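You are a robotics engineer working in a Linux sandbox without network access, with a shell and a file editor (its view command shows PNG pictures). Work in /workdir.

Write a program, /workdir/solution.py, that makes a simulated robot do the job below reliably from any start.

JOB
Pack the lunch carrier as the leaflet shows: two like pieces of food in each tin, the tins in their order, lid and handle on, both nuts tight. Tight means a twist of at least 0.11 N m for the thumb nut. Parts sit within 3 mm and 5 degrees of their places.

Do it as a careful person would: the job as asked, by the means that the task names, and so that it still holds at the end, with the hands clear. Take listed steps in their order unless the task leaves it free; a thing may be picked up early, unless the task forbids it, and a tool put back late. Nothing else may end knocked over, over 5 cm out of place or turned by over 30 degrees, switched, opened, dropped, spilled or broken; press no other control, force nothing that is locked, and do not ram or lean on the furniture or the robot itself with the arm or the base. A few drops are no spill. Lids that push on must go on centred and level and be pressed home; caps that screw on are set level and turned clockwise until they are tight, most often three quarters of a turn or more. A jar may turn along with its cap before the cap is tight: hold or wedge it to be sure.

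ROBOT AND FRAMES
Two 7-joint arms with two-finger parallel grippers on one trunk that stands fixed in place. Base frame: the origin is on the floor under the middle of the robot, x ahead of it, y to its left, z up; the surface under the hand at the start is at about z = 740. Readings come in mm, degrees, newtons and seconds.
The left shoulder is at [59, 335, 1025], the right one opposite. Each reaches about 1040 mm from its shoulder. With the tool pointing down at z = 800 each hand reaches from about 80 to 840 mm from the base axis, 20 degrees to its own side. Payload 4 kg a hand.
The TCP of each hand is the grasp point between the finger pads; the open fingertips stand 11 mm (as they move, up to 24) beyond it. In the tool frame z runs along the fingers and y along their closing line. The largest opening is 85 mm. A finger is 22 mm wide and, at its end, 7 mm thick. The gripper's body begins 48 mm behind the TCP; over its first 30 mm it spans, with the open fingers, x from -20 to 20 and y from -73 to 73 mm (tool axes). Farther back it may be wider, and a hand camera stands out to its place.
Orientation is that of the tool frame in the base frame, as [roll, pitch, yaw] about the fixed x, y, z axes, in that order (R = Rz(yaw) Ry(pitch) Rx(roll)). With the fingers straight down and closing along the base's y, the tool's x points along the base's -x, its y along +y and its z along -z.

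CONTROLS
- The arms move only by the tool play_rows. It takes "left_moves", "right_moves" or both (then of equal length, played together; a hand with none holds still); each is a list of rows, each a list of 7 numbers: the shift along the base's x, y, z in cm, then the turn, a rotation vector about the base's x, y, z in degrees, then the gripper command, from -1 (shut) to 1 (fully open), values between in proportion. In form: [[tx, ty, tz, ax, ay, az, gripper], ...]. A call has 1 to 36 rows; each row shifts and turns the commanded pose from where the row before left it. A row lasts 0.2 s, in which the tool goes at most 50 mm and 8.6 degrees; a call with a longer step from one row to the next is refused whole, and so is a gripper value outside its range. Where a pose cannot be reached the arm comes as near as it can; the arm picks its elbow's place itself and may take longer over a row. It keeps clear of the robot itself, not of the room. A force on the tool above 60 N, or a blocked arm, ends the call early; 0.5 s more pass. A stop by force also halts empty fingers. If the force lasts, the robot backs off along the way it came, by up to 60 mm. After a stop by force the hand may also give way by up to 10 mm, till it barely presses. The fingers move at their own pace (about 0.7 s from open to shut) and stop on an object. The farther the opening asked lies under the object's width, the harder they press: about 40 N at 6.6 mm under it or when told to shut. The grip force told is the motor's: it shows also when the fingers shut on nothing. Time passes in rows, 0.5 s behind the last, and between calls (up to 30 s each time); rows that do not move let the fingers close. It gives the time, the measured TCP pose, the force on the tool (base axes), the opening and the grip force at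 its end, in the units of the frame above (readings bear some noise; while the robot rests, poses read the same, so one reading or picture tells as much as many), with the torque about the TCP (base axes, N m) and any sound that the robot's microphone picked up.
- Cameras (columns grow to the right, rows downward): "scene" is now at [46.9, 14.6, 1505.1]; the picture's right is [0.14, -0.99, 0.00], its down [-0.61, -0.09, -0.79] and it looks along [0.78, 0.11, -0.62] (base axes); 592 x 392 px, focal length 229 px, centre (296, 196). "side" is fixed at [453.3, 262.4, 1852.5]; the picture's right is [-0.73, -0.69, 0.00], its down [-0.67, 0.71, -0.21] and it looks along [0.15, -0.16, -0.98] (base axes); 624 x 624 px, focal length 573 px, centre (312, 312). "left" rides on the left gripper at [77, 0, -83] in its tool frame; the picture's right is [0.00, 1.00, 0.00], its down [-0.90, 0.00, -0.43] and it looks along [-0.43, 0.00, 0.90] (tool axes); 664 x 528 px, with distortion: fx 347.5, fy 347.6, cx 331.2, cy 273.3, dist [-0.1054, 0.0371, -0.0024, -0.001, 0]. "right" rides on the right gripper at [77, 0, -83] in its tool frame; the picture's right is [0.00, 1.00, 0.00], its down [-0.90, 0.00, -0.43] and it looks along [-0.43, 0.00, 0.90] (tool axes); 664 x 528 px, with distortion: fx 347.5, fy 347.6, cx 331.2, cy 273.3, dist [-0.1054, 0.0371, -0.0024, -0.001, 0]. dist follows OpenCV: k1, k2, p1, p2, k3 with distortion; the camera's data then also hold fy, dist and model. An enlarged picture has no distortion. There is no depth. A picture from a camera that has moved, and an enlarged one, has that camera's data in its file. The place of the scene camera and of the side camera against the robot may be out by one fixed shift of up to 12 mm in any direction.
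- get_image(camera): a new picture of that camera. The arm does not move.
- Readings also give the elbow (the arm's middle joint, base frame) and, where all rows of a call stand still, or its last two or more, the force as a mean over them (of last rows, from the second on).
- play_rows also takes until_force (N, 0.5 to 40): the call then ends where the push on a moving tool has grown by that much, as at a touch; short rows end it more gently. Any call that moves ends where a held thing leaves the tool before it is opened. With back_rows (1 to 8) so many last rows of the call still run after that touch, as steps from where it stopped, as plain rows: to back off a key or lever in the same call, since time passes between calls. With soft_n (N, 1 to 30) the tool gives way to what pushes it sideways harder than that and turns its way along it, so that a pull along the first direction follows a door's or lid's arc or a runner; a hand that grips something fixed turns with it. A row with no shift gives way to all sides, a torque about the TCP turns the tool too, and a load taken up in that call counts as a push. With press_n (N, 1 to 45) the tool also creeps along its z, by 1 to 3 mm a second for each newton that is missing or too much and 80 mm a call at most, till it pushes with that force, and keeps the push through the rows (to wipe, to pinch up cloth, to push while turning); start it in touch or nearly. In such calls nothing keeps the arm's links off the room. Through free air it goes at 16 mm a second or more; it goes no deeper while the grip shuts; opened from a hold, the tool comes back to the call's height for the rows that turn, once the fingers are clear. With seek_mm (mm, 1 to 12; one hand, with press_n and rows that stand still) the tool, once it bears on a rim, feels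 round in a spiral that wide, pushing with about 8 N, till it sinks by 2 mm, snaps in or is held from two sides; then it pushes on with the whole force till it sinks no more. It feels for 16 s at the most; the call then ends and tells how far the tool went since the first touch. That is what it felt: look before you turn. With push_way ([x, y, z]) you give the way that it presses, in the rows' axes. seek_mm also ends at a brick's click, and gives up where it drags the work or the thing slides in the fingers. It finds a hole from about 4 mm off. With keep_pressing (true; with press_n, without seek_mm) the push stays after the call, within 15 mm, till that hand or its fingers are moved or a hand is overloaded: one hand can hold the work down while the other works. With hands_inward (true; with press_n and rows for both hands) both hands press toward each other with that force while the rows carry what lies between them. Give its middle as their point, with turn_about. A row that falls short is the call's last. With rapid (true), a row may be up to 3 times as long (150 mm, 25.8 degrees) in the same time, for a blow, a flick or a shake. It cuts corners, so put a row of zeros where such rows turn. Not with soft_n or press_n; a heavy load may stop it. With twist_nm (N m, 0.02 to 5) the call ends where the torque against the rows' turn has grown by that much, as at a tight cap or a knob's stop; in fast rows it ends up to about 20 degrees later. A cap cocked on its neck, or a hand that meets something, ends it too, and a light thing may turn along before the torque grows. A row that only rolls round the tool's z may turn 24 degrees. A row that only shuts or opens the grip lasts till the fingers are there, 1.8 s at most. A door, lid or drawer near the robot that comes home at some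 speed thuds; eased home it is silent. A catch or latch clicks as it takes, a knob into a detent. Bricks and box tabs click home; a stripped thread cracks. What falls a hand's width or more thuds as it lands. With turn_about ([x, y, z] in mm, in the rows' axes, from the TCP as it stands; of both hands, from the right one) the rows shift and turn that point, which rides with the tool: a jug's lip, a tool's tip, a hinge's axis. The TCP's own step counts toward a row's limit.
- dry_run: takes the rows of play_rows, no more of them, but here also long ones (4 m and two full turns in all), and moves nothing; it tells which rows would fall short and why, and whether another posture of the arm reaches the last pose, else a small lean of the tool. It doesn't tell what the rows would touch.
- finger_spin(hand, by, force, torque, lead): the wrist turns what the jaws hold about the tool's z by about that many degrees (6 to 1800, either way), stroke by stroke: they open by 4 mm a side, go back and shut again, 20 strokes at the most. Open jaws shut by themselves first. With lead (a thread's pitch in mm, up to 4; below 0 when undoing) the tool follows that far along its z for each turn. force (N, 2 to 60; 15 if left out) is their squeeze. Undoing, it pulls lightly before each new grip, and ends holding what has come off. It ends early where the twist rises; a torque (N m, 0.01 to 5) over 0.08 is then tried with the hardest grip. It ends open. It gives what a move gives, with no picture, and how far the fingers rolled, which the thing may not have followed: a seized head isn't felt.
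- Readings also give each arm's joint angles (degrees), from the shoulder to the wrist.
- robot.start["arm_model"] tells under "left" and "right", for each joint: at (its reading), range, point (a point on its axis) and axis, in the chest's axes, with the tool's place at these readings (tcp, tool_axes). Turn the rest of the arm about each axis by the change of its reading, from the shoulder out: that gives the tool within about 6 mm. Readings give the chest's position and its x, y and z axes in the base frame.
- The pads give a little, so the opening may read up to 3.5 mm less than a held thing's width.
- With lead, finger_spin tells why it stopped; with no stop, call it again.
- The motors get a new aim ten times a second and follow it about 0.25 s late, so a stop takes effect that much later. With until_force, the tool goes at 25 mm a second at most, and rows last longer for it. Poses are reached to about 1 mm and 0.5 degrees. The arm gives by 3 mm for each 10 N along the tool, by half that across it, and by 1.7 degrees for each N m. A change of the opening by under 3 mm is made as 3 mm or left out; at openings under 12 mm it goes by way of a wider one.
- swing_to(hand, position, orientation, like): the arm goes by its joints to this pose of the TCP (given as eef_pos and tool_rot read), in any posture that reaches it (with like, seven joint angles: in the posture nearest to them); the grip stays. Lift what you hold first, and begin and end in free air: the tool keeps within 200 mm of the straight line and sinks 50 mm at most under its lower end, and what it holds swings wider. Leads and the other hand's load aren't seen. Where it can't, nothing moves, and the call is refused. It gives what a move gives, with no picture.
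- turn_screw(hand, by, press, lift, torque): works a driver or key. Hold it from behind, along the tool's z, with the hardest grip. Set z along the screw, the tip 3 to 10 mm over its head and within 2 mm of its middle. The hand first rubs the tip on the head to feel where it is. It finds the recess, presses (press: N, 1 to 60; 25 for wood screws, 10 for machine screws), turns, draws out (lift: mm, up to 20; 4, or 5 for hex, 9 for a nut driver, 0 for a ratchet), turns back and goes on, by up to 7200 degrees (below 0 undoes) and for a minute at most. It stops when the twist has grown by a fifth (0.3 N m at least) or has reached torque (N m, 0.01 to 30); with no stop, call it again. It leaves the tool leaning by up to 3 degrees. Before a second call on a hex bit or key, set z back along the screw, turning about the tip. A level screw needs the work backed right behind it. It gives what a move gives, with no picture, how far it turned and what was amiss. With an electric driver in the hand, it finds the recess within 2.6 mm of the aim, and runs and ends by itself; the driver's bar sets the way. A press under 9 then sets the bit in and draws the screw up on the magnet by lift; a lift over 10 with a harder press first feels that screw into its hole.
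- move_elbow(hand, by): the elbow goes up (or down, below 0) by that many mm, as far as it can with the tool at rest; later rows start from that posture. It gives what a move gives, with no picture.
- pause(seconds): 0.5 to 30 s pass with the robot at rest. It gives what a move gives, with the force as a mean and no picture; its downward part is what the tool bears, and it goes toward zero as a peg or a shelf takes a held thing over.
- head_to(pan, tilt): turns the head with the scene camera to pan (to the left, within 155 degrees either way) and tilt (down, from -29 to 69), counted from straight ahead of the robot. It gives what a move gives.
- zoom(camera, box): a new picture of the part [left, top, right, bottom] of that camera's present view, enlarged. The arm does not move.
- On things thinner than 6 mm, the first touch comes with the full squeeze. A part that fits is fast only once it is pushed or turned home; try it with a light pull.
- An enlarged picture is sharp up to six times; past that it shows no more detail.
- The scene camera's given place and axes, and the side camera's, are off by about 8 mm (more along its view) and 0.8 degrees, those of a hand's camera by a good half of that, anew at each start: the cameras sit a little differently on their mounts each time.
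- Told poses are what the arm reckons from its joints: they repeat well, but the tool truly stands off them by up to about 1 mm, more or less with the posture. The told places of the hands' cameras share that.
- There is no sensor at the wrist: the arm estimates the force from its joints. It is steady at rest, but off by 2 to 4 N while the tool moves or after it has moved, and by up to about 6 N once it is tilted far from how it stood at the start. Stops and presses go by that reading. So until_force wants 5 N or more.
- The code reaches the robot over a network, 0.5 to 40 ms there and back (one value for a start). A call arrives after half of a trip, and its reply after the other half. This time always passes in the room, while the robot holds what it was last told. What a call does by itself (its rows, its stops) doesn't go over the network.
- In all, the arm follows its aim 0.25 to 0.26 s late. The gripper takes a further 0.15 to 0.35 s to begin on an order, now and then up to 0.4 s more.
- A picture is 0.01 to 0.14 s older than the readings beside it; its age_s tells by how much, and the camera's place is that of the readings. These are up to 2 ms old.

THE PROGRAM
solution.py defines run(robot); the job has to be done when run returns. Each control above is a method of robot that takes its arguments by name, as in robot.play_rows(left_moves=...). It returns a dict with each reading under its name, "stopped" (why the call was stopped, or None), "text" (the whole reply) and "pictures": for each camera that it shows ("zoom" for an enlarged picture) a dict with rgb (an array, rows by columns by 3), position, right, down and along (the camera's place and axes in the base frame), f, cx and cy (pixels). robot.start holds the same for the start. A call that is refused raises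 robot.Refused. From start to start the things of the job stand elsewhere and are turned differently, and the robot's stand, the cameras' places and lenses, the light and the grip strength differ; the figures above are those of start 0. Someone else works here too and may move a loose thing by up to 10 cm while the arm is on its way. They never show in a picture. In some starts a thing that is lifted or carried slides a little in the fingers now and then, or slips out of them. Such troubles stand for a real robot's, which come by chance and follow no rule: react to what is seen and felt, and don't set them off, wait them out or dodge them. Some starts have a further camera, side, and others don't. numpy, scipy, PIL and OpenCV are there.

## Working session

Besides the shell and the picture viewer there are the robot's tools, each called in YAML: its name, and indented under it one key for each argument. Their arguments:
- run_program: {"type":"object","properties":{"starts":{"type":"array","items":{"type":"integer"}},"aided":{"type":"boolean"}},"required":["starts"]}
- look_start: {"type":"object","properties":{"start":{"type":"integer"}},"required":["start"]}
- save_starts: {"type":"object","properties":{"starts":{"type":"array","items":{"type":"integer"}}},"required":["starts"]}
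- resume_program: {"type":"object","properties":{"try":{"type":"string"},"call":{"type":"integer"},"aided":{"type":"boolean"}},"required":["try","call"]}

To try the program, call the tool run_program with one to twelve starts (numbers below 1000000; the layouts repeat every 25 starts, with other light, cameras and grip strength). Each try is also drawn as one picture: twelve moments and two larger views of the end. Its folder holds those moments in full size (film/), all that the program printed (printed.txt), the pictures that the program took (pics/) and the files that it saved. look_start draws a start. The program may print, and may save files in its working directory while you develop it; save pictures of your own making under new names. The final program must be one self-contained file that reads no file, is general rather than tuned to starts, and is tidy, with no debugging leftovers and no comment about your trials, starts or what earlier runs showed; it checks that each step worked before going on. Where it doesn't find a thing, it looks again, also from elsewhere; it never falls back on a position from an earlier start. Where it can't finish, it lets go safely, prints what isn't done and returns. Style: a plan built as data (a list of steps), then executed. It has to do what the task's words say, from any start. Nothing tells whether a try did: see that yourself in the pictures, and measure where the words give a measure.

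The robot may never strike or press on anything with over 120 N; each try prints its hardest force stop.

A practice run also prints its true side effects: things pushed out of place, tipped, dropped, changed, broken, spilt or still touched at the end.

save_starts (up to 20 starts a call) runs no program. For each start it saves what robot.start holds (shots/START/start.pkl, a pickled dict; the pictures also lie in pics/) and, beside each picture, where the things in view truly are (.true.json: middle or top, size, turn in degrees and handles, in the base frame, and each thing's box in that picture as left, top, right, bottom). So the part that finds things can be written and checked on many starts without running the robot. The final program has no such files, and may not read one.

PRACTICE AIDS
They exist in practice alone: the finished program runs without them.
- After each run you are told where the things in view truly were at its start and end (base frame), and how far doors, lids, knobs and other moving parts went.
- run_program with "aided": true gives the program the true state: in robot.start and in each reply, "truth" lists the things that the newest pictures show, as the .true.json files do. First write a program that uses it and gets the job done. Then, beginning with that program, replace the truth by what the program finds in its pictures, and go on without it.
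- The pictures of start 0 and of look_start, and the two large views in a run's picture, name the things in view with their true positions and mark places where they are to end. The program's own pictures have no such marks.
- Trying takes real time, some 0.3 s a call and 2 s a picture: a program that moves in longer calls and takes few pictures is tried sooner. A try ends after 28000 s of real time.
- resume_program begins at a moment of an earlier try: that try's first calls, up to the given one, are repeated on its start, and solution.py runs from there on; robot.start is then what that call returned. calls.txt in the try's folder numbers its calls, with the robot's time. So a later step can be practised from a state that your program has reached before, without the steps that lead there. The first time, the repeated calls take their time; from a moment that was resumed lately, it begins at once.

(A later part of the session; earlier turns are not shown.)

View /workdir/dev/m1.png

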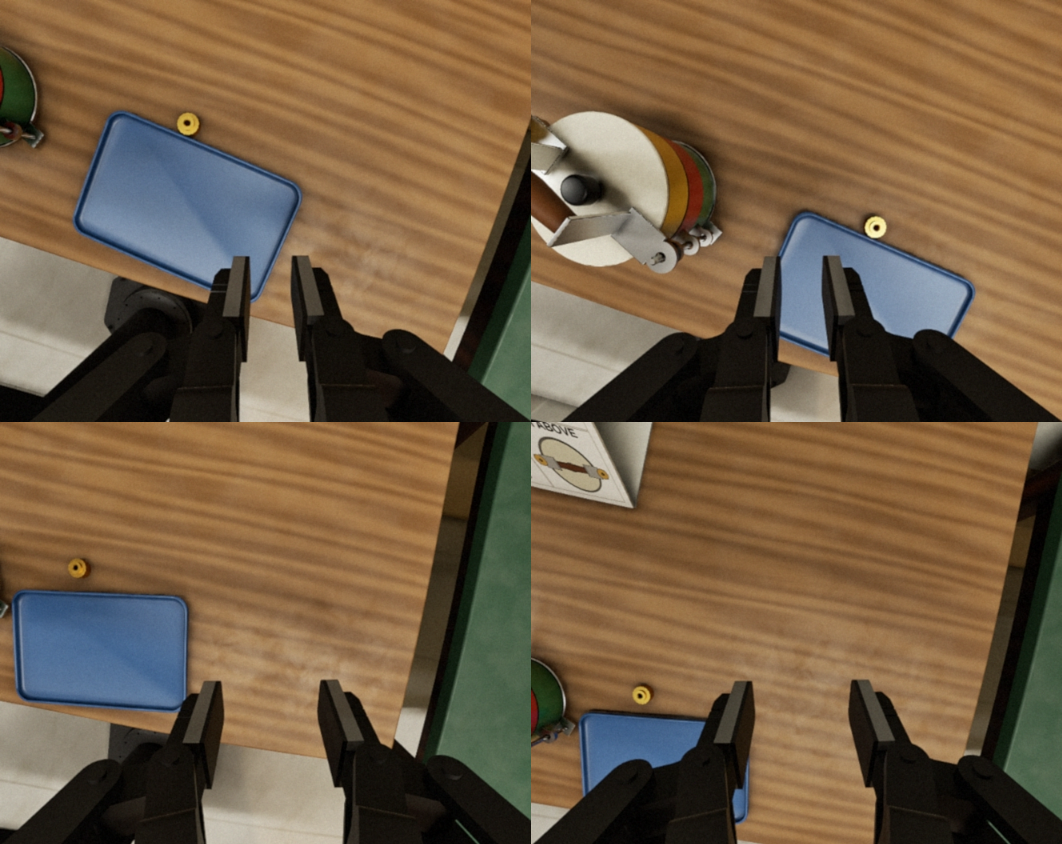

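```bash
cd /workdir && wc -l src/* && cat src/p0* src/p1* src/p2*
```

```text
    30 src/dev_rec.py
    10 src/dev_survey.py
    45 src/dev_trace.py
    23 src/p0_head.py
    85 src/p1_poses.py
   200 src/p2_shapes.py
   191 src/p3_vision.py
   215 src/p4_arm.py
   437 src/p5_parts.py
   267 src/p6_plan.py
   640 src/p7_job.py
  2143 total
"""Packs the three-tier lunch carrier as its leaflet shows.

The hand cameras are calibrated against the robot's own fingers and every part is found by
fitting a model of its edges to their pictures. The job is a list of steps (`PLAN`); each step
looks before it acts, checks its result and is tried again if that is not right.
Lengths are in mm, angles in degrees and forces in N. A pose is a 4 x 4 matrix.
"""
from contextlib import suppress
from dataclasses import dataclass
from itertools import product
from typing import Callable

import cv2
import numpy as np
from numpy.linalg import inv, norm
from scipy.spatial import Delaunay, cKDTree
from scipy.spatial.transform import Rotation


class Trouble(Exception):
    """A step did not go as it should."""


# ---------------------------------------------------------------------------------- poses

def pose(position=(0, 0, 0), turn=(0, 0, 0)):
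    """The pose, or array of poses, with this position and rotation vector."""
    position, turn = np.broadcast_arrays(np.asarray(position, float), np.asarray(turn, float))
    rotations = Rotation.from_rotvec(np.radians(turn).reshape(-1, 3)).as_matrix()
    result = np.zeros(position.shape[:-1] + (4, 4))
    result[..., :3, :3] = rotations.reshape(position.shape[:-1] + (3, 3))
    result[..., :3, 3] = position
    result[..., 3, 3] = 1
    return result


def spin(angles):
    """Turns about z."""
    return pose(turn=np.multiply.outer(angles, [0, 0, 1]))


def grid(x=0, y=0, z=0, roll=0, pitch=0, yaw=0):
    """One pose for each combination of these shifts and turns."""
    steps = np.stack(np.meshgrid(x, y, z, roll, pitch, yaw), -1).reshape(-1, 6)
    return pose(steps[:, :3], steps[:, 3:])


def place_of(frame):
    return frame[..., :3, 3]


def turn_of(frame):
    return Rotation.from_matrix(frame[..., :3, :3]).as_rotvec(degrees=True)


def bearing(vector):
    return np.degrees(np.arctan2(vector[..., 1], vector[..., 0]))


def yaw_of(frame):
    return bearing(frame[..., :3, 0])


def slant_of(frame):
    """The angle between a frame's z and straight up."""
    return np.degrees(np.arccos(np.clip(frame[..., 2, 2], -1, 1)))


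def tilt_of(frame):
    """The angle between a frame's z and straight up or down, whichever is nearer."""
    return 90 - np.abs(90 - slant_of(frame))


def wrap(angle, period=360):
    return (angle + period / 2) % period - period / 2


def apart(one, other):
    """The distance between two poses in the ground plan."""
    return norm((place_of(one) - place_of(other))[..., :2], axis=-1)


def carried(frame, points):
    """Points given in a frame, or in each of many frames, as seen from outside it."""
    return points @ frame[..., :3, :3].swapaxes(-1, -2) + frame[..., None, :3, 3]


def raised(frame, height):
    return pose((0, 0, height)) @ frame


def turned(frame, turn, about=None):
    """The pose after a turn in base axes about a point, by default its own origin."""
    about = place_of(frame) if about is None else about
    return pose(about, turn) @ pose(-about) @ frame


def levelled(frame, height=None):
    """The pose set upright, and at this height if one is given."""
    x, y, z = place_of(frame)
    return pose((x, y, z if height is None else height), (0, 0, yaw_of(frame)))


def pointing(position, yaw, tilt=0):
    """A tool pose: fingers down, then tilted about their closing line toward the camera."""
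    return pose(position) @ spin(yaw) @ pose(turn=(0, 180 + tilt, 0))


# ---------------------------------------------------------------------------------- shapes
# A shape lists the edges that show from `eye`, in the part's own frame (origin under its
# middle, x through the rods). A row is: point, tangent, outward normal and shade, which is
# 1 where it is brighter outward, -1 where it is darker and 0 where it may be either.

TABLE = 740
ROD_X, ROD_TOP = 75, 146.5
FRAME_TOP = 7
TIN_RADIUS, TIN_INSIDE, TIN_HEIGHT, TIN_FLOOR = 60.1, 57.1, 40, 4
DIVIDER_FACE = 1.5
EAR_UNDERSIDE, EAR_TOP = 28, 32
LID_SPIGOT, LID_FACE = 6, 10
HANDLE_FOOT, BAR_HEIGHT = 4, 52
NUT_RADIUS, NUT_HEIGHT, NUT_COLLAR = 12.4, 16, 4
FOOD_RADIUS = 21
PLATTER_FLOOR, PLATTER_RIM = 4, 12
SIDES = (1, -1)


def arc(centre, radius, count, shade=0, middle=0, sweep=360):
    angles = np.radians(middle + sweep * ((np.arange(count) + 0.5) / count - 0.5))
    outward = np.c_[np.cos(angles), np.sin(angles), np.zeros(count)]
    return np.c_[centre + radius * outward, np.cross((0, 0, 1), outward), outward,
                 np.full(count, shade)]


def segment(start, end, outward, count, shade=0):
    along = np.subtract(end, start)
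    points = start + np.outer((np.arange(count) + 0.5) / count, along)
    return np.c_[points, np.tile([*along / norm(along), *outward, shade], (count, 1))]


def flanks(eye, start, end, radii, count, shade=0):
    """The two sides of a round bar."""
    axis = np.subtract(end, start) / norm(np.subtract(end, start))
    across = np.cross(axis, eye - start)
    across /= norm(across)
    return np.vstack([segment(start + side * radii[0] * across, end + side * radii[1] * across,
                              side * across, count, shade) for side in SIDES])


def contour(eye, profile, count):
    """The outline of a convex turned body with this (radius, height) profile."""
    radii, heights = np.transpose(profile)
    sight = eye - (0, 0, heights.mean())
    across = np.cross(sight, (0.01, 0.02, 1))
    up = np.cross(across, sight)
    ring = arc((0, 0, 0), 1, count)
    outward = np.outer(ring[:, 0], across / norm(across)) + np.outer(ring[:, 1], up / norm(up))
    flat = norm(outward[:, :2], axis=1, keepdims=True)
    widest = np.argmax(flat * radii + outward[:, 2:] * heights, axis=1)
    points = np.c_[outward[:, :2] / flat * radii[widest, None], heights[widest]]
    return np.c_[points, np.cross(sight / norm(sight), outward), outward, np.zeros(count)]


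def near_side(edges, eye):
    return edges[np.sum(edges[:, 6:9] * (eye - edges[:, :3]), axis=1) > 0]


def far_side(edges, eye):
    return edges[np.sum(edges[:, 6:9] * (eye - edges[:, :3]), axis=1) <= 0]


def unhidden(edges, eye, solids):
    """The edges that no upright cylinder (x, y, radius, bottom, top) hides from above."""
    for x, y, radius, bottom, top in solids:
        points, sight = edges[:, :3], eye - edges[:, :3]
        nearest = np.sum(((x, y) - points[:, :2]) * sight[:, :2], axis=1)
        nearest /= np.sum(sight[:, :2] ** 2, axis=1) + 1e-9
        low, high = ((level - points[:, 2]) / sight[:, 2] for level in (bottom, top))
        share = np.clip(nearest, np.maximum(low, 0), high)[:, None]
        miss = norm(points[:, :2] + share * sight[:, :2] - (x, y), axis=1)
        edges = edges[(miss > radius + 1) | (high <= 0)]
    return edges


def posed(shape, frame):
    """The shape of a part that has this pose."""
    def edges_from(eye):
        edges, turn = shape(place_of(inv(frame) @ pose(eye))), frame[:3, :3].T
        return np.c_[carried(frame, edges[:, :3]), edges[:, 3:6] @ turn, edges[:, 6:9] @ turn,
                     edges[:, 9]]

    return edges_from


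def pads_shape(_eye):
    """The grey strips of the open and the shut pads and the open ones' faces, in the tool frame."""
    edges = []
    for side, (face, tip) in product(SIDES, ((42.45, 10.4), (-1.5, 23.5))):
        inner, outer, root, half = face + 2.2, face + 7.3, tip - 36.3, 10.4
        near, far = side * (inner + 0.8), side * (outer - 0.8)
        edges += [
            segment((half, side * inner, root + 1), (half, side * inner, tip - 6),
                    (0, -side, 0), 20, -1),
            segment((half, side * outer, root + 1), (half, side * outer, tip - 14),
                    (0, side, 0), 16, -1),
            segment((half, near, root), (half, far, root), (0, 0, -1), 8, -1),
            segment((half, near, tip - 1.95), (half, far, tip - 1.95), (0, 0, 1), 8)]
        if face > 0:
            edges += [
                segment((-half, side * face, root + 2), (-half, side * face, tip - 6),
                        (-1, 0, 0), 20, 1),
                segment((-6, side * face, tip), (6, side * face, tip), (0, 0, 1), 10, 1)]
    return np.vstack(edges)


def ears_shape(eye):
    ears = [arc((side * ROD_X, 0, EAR_TOP), *ring) for side in SIDES
            for ring in ((9.55, 18, 0, 90 - 90 * side, 220), (4.1, 12))]
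    return unhidden(np.vstack(ears), eye, [(0, 0, TIN_RADIUS, 0, TIN_HEIGHT)])


def tin_shape(eye):
    top, under_rim = (0, 0, TIN_HEIGHT), (0, 0, TIN_HEIGHT - 2)
    return np.vstack([
        far_side(arc(top, TIN_RADIUS, 80, 1), eye),
        near_side(arc(top, TIN_INSIDE, 80, -1), eye),
        far_side(arc(under_rim, TIN_INSIDE, 80, -1), eye),
        *[segment((-48, DIVIDER_FACE * side, 33), (48, DIVIDER_FACE * side, 33), (0, side, 0),
                  16, -1) for side in SIDES],
        ears_shape(eye)])


def rod_shape(eye, side, bottom, tip_weight=1):
    """A rod from this height up."""
    x = side * ROD_X
    count = int(np.clip((ROD_TOP - bottom) / 3, 8, 20))
    return np.vstack([flanks(eye, (x, 0, bottom), (x, 0, ROD_TOP - 1.5), (2.9, 2.9), count),
                      far_side(arc((x, 0, ROD_TOP), 2.1, 10 * tip_weight), eye)])


def frame_shape(eye):
    disc = arc((0, 0, FRAME_TOP - 0.7), 62.5, 90)
    edges = [disc[np.abs(disc[:, 1]) > 12]]
    for side in SIDES:
        edges += [segment((84 * side, -8, 5), (84 * side, 8, 5), (side, 0, 0), 6),
                  rod_shape(eye, side, 25)]
        edges += [segment((65 * side, 10.6 * edge, 5), (82 * side, 10.6 * edge, 5),
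                          (0, edge, 0), 6) for edge in SIDES]
    return np.vstack(edges)


def lid_shape(eye):
    rim = unhidden(arc((0, 0, LID_FACE - 0.8), 60, 90), eye, [(0, 0, 11, LID_FACE, 29)])
    return np.vstack([rim, far_side(arc((0, 0, 27.7), 11.1, 24, 1), eye)])


HANDLE_GRIP = [(x, 0, 11, 42 if abs(x) < 30 else HANDLE_FOOT, 62) for x in range(-30, 31, 10)]


def handle_shape(eye):
    feet, upper = [], []
    for side in SIDES:
        ring = (side * ROD_X, 0, HANDLE_FOOT)
        feet += [arc(ring, 12.55, 24, 0, 90 - 90 * side, 210), arc(ring, 4.05, 12)]
        upper += [flanks(eye, (0, 0, BAR_HEIGHT), (24 * side, 0, BAR_HEIGHT), (9.35, 7.95), 6)]
        for edge in SIDES:
            feet.append(segment((40 * side, 14.85 * edge, HANDLE_FOOT),
                                (65 * side, 14.85 * edge, HANDLE_FOOT), (0, edge, 0), 10))
            x = side * (35.35 + 1.2 * edge)
            upper.append(segment((x, -10, 61.8), (x, 10, 61.8), (side * edge, 0, 0), 7))
            if side * eye[0] > 50:
                upper.append(segment((36.5 * side, 10.7 * edge, 12),
                                     (36.5 * side, 10.7 * edge, 58), (0, edge, 0), 8))
    return np.vstack([unhidden(np.vstack(feet), eye, HANDLE_GRIP), *upper])


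def handle_side_shape(eye):
    near = np.sign(eye[1])
    edges = [flanks(eye, (0, 0, BAR_HEIGHT), (24 * side, 0, BAR_HEIGHT), (9.35, 7.95), 8)
             for side in SIDES]
    for side, edge in product(SIDES, SIDES):
        x, z = side * (35.35 + 1.2 * edge), HANDLE_FOOT * (edge > 0)
        edges += [segment((x, 10.7 * near, 6), (x, 10.7 * near, 60), (side * edge, 0, 0), 14)]
        edges += [segment((start * side, y * near, z), (end * side, y * near, z), (0, 0, edge), 6)
                  for start, end, y in ((38, 65, 14.85), (70, 82, 12))]
    return np.vstack(edges)


def nut_shape(_eye):
    top = (0, 0, NUT_HEIGHT)
    return np.vstack([arc(top, NUT_RADIUS, 48), arc(top, 3.25, 16, 1)])


def nut_base_shape(_eye):
    return np.vstack([arc((0, 0, NUT_COLLAR), NUT_RADIUS, 48), arc((0, 0, 0), 3.25, 16, 1)])


def nut_side_shape(eye):
    top, base = (bearing(eye) + 180 * is_far for is_far in (eye[2] > NUT_HEIGHT, eye[2] < 0))
    return np.vstack([arc((0, 0, NUT_HEIGHT), NUT_RADIUS, 16, 0, top, 120),
                      arc((0, 0, 0), 7.5, 9, 0, base, 110),
                      flanks(eye, (0, 0, 5), (0, 0, 15), (NUT_RADIUS, NUT_RADIUS), 8)])


def food_shape(profile):
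    return lambda eye: contour(eye, profile, 60)
```

```bash
cd /workdir && cat src/p3*
```

```text
# ---------------------------------------------------------------------------------- vision

COARSE, FINE = (3, 2, 1.2, 0.8, 0.8), (2, 1.2, 0.8, 0.8)  # a fit's reach, round by round

# Colour axes in which the table's grain is faint and any change of hue is strong.
COLOUR_AXES = np.array([[0.47, 0.32, 0.19], [-0.70, 0.10, 1.32], [-0.62, 1.26, -0.62]], np.float32)


def sample(image, pixels):
    pixels = pixels.astype(np.float32)
    return cv2.remap(image, pixels[..., 0], pixels[..., 1], cv2.INTER_LINEAR,
                     borderMode=cv2.BORDER_REPLICATE)


def edge_field(image, blur):
    """For each pixel a vector at twice the angle of its edge, of length 1 at a clear edge."""
    smooth = cv2.GaussianBlur(image, (0, 0), blur)
    dx, dy = (cv2.Sobel(smooth, cv2.CV_32F, *order, scale=blur / 8) for order in ((1, 0), (0, 1)))
    xx, yy, xy = (np.einsum("ijk,ijk->ij", a, b) for a, b in ((dx, dx), (dy, dy), (dx, dy)))
    return np.dstack([xx - yy, 2 * xy]) / (xx + yy + 16)[..., None]


def doubled(normals):
    x, y = normals[..., 0], normals[..., 1]
    return np.stack([x * x - y * y, 2 * x * y], -1)


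class View:
    """A picture, the poses of its camera and tool, and which of its pixels are not covered."""

    def __init__(self, picture, camera, tool):
        self.picture, self.camera, self.tool = picture, camera, tool
        self.rgb = picture["rgb"]
        self.image = cv2.GaussianBlur(cv2.transform(np.float32(self.rgb), COLOUR_AXES), (0, 0), 0.8)
        self.clear = np.zeros(self.rgb.shape[:2], np.uint8)
        self.clear[4:-4, 4:-4] = 1
        self.fields = {}

    def project(self, points):
        local = (points - place_of(self.camera)) @ self.camera[:3, :3]
        depth = np.maximum(local[..., 2], 1)
        x, y = (np.clip(local[..., axis] / depth, -1.6, 1.6) for axis in (0, 1))
        k1, k2, p1, p2, k3 = self.picture["dist"]
        rr = x * x + y * y
        gain = 1 + rr * (k1 + rr * (k2 + rr * k3))
        u = x * gain + 2 * p1 * x * y + p2 * (rr + 2 * x * x)
        v = y * gain + p1 * (rr + 2 * y * y) + 2 * p2 * x * y
        return np.stack([self.picture["cx"] - 0.5 + self.picture["f"] * u,
                         self.picture["cy"] - 0.5 + self.picture["fy"] * v], -1)

    def shows(self, pixels):
        index = np.clip(np.rint(pixels).astype(int), 0, np.array(self.clear.shape[::-1]) - 1)
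        return self.clear[index[..., 1], index[..., 0]] > 0

    def cover(self, hulls):
        """Leaves out what lies behind these convex bodies, each given by its corners."""
        for corners in hulls:
            outline = cv2.convexHull(np.int32(np.rint(self.project(corners))))
            cv2.fillConvexPoly(self.clear, outline, 0)
            cv2.polylines(self.clear, [outline], True, 0, 5)
        return self

    def eye(self, frame):
        return place_of(inv(frame) @ self.camera)

    def scale(self, frame):
        """Pixels for each mm near this frame."""
        return self.picture["f"] / max(norm(self.eye(frame)) * 0.9, 60)

    def colours(self, points):
        pixels = self.project(points)
        return sample(self.rgb, pixels[None])[0][self.shows(pixels)].astype(float)

    def trace(self, frames, edges):
        """Where the edges fall in the picture, and their normals there."""
        pixels = self.project(carried(frames, edges[:, :3]))
        along = self.project(carried(frames, edges[:, :3] + 0.1 * edges[:, 3:6])) - pixels
        return pixels, along[..., ::-1] * (1, -1) / (norm(along, axis=-1, keepdims=True) + 1e-9)

    def support(self, frames, edges, slack):
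        """For each frame: the evidence for the edges within `slack` mm, and how many show."""
        blur = float(np.clip(round(0.7 * slack * self.scale(frames[0])), 1, 5))
        if blur not in self.fields:
            self.fields[blur] = edge_field(self.image, blur)
        pixels, normals = self.trace(frames, edges)
        shown = self.shows(pixels)
        evidence = np.sum(sample(self.fields[blur], pixels) * doubled(normals), axis=-1)
        return np.sum(evidence * shown, axis=-1), np.sum(shown, axis=-1)

    def match(self, frame, edges, reach):
        """How far each edge must move to meet one in the picture, and how the pose moves it."""
        pixels, normals = self.trace(frame, edges)
        outward = self.project(carried(frame, edges[:, :3] + 0.1 * edges[:, 6:9])) - pixels
        normals *= np.where(np.sum(outward * normals, axis=1) < 0, -1, 1)[:, None]
        steps = np.arange(-reach - 1, reach + 1.01, 0.5)
        line = pixels[:, None] + steps[:, None] * normals[:, None]
        sideways = (normals[:, ::-1] * (1, -1))[:, None]
        profile = sum(sample(self.image, line + k * sideways) for k in (-1, 0, 1)) / 3
        slope, steps = profile[:, 2:] - profile[:, :-2], steps[2:-2]
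        strength = norm(slope, axis=2)
        before, here, after = strength[:, :-2], strength[:, 1:-1], strength[:, 2:]
        peak = (here >= before) & (here >= after) & (slope[:, 1:-1, 0] * edges[:, 9:] >= 0)
        merit = peak * np.minimum(here, 20 if reach < 6 else 60) * np.exp(-(steps / reach) ** 2)
        best = np.arange(len(edges)), np.argmax(merit, axis=1)
        bend = np.minimum(before[best] - 2 * here[best] + after[best], -1e-6)
        offsets = steps[best[1]] + 0.25 * (before[best] - after[best]) / bend
        nudges = pose(0.01 * np.eye(6)[:, :3], 0.01 * np.eye(6)[:, 3:])
        moved = self.project(carried(frame @ nudges, edges[:, :3])) - pixels
        found = self.shows(pixels) & (merit[best] > 0) & (here[best] > 2.5)
        return offsets[found], np.sum(moved * normals, axis=-1).T[found] / 0.01


def agreement(shape, views, frames, slack=0.5):
    """For each pose, the share of the shape's edges that the pictures bear out."""
    evidence = shown = 0
    for view in views:
        more, count = view.support(frames, shape(view.eye(frames[len(frames) // 2])), slack)
        evidence, shown = evidence + more, shown + count
    return evidence / np.maximum(shown, max(20, 0.7 * np.max(shown)))


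def best_of(shape, views, frames, slack):
    return frames[np.argmax(agreement(shape, views, frames, slack))]


def fit(shape, views, guess, spread, reaches=COARSE):
    """The pose near `guess` that lays the shape on the pictures' edges, and its agreement.

    `spread` is how far the guess may be out, along and about its own three axes.
    """
    frame, stiffness = guess, np.diag(1 / np.square(spread))
    for reach in reaches:
        pixels = [max(2, reach * view.scale(frame)) for view in views]
        matches = [view.match(frame, shape(view.eye(frame)), span)
                   for view, span in zip(views, pixels)]
        offsets, slopes = (np.concatenate(part) for part in zip(*matches))
        drift = inv(guess) @ frame
        drift = np.r_[place_of(drift), turn_of(drift)]
        step = np.zeros(6)
        for tolerance in max(pixels) / np.array([1, 2, 3, 4, 4]):
            weights = 0.25 / (1 + ((offsets - slopes @ step) / tolerance) ** 2)
            step = np.linalg.solve(slopes.T * weights @ slopes + stiffness,
                                   slopes.T * weights @ offsets - stiffness @ drift)
        frame = frame @ pose(step[:3], step[3:])
    return frame, agreement(shape, views, frame[None])[0]


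def settle(shape, views, guess, spread):
    """Like `fit`, but from the best of many poses over the spread's x, y and yaw."""
    x, y, yaw = (step * np.arange(-int(spread[axis]), int(spread[axis]) + 1)
                 for axis, step in ((0, 1.5), (1, 1.5), (5, 1.5)))
    start = best_of(shape, views, guess @ grid(x, y, yaw=yaw), 0.7)
    return fit(shape, views, start, spread, FINE)


def ground_plan(region, height, cell):
    """Points on a level grid over the region (x from, x to, y from, y to)."""
    x, y = np.meshgrid(np.arange(*region[:2], cell), np.arange(*region[2:], cell))
    return np.dstack([x, y, np.full(x.shape, height)])


def find_outlines(views, region, height, edges, yaws=(0,), breadth=1.5):
    """The places where the ground plan of these edges shows at this height, the likeliest first."""
    cell, span = 1.5, norm(edges[:, :2], axis=1).max()
    points = ground_plan(np.add(region, np.multiply(span, (-1, 1, -1, 1))), height, cell)
    evidence = seen = votes = 0
    for view in views:
        pixels = view.project(points)
        shown = view.shows(pixels)
        evidence = evidence + edge_field(sample(view.image, pixels), 0.8) * shown[..., None]
        seen = seen + shown
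    evidence = np.float32(evidence / np.maximum(seen, 1)[..., None])
    half = int((span + 3 * breadth) / cell)
    cells = np.dstack(np.meshgrid(*[cell * np.arange(-half, half + 1)] * 2))
    for turn in spin(yaws):
        distance, nearest = cKDTree(carried(turn, edges[:, :3])[:, :2]).query(cells)
        normals = -doubled(carried(turn, edges[:, 3:6]))[nearest]
        template = np.float32(np.exp(-(distance / breadth) ** 2)[..., None] * normals)
        votes = np.maximum(votes, sum(
            cv2.filter2D(evidence[..., k], -1, template[..., k], borderType=cv2.BORDER_CONSTANT)
            for k in (0, 1)))
    peaks = (votes >= cv2.dilate(votes, np.ones((15, 15), np.uint8))) & (votes > 0)
    return points[peaks][np.argsort(-votes[peaks])]


def colour_at(views, frame, points):
    """The middling colour of these points of a part; black if none of them shows."""
    colours = np.vstack([view.colours(carried(frame, points)) for view in views])
    return np.median(colours, axis=0) + 1 if len(colours) else np.ones(3)
```

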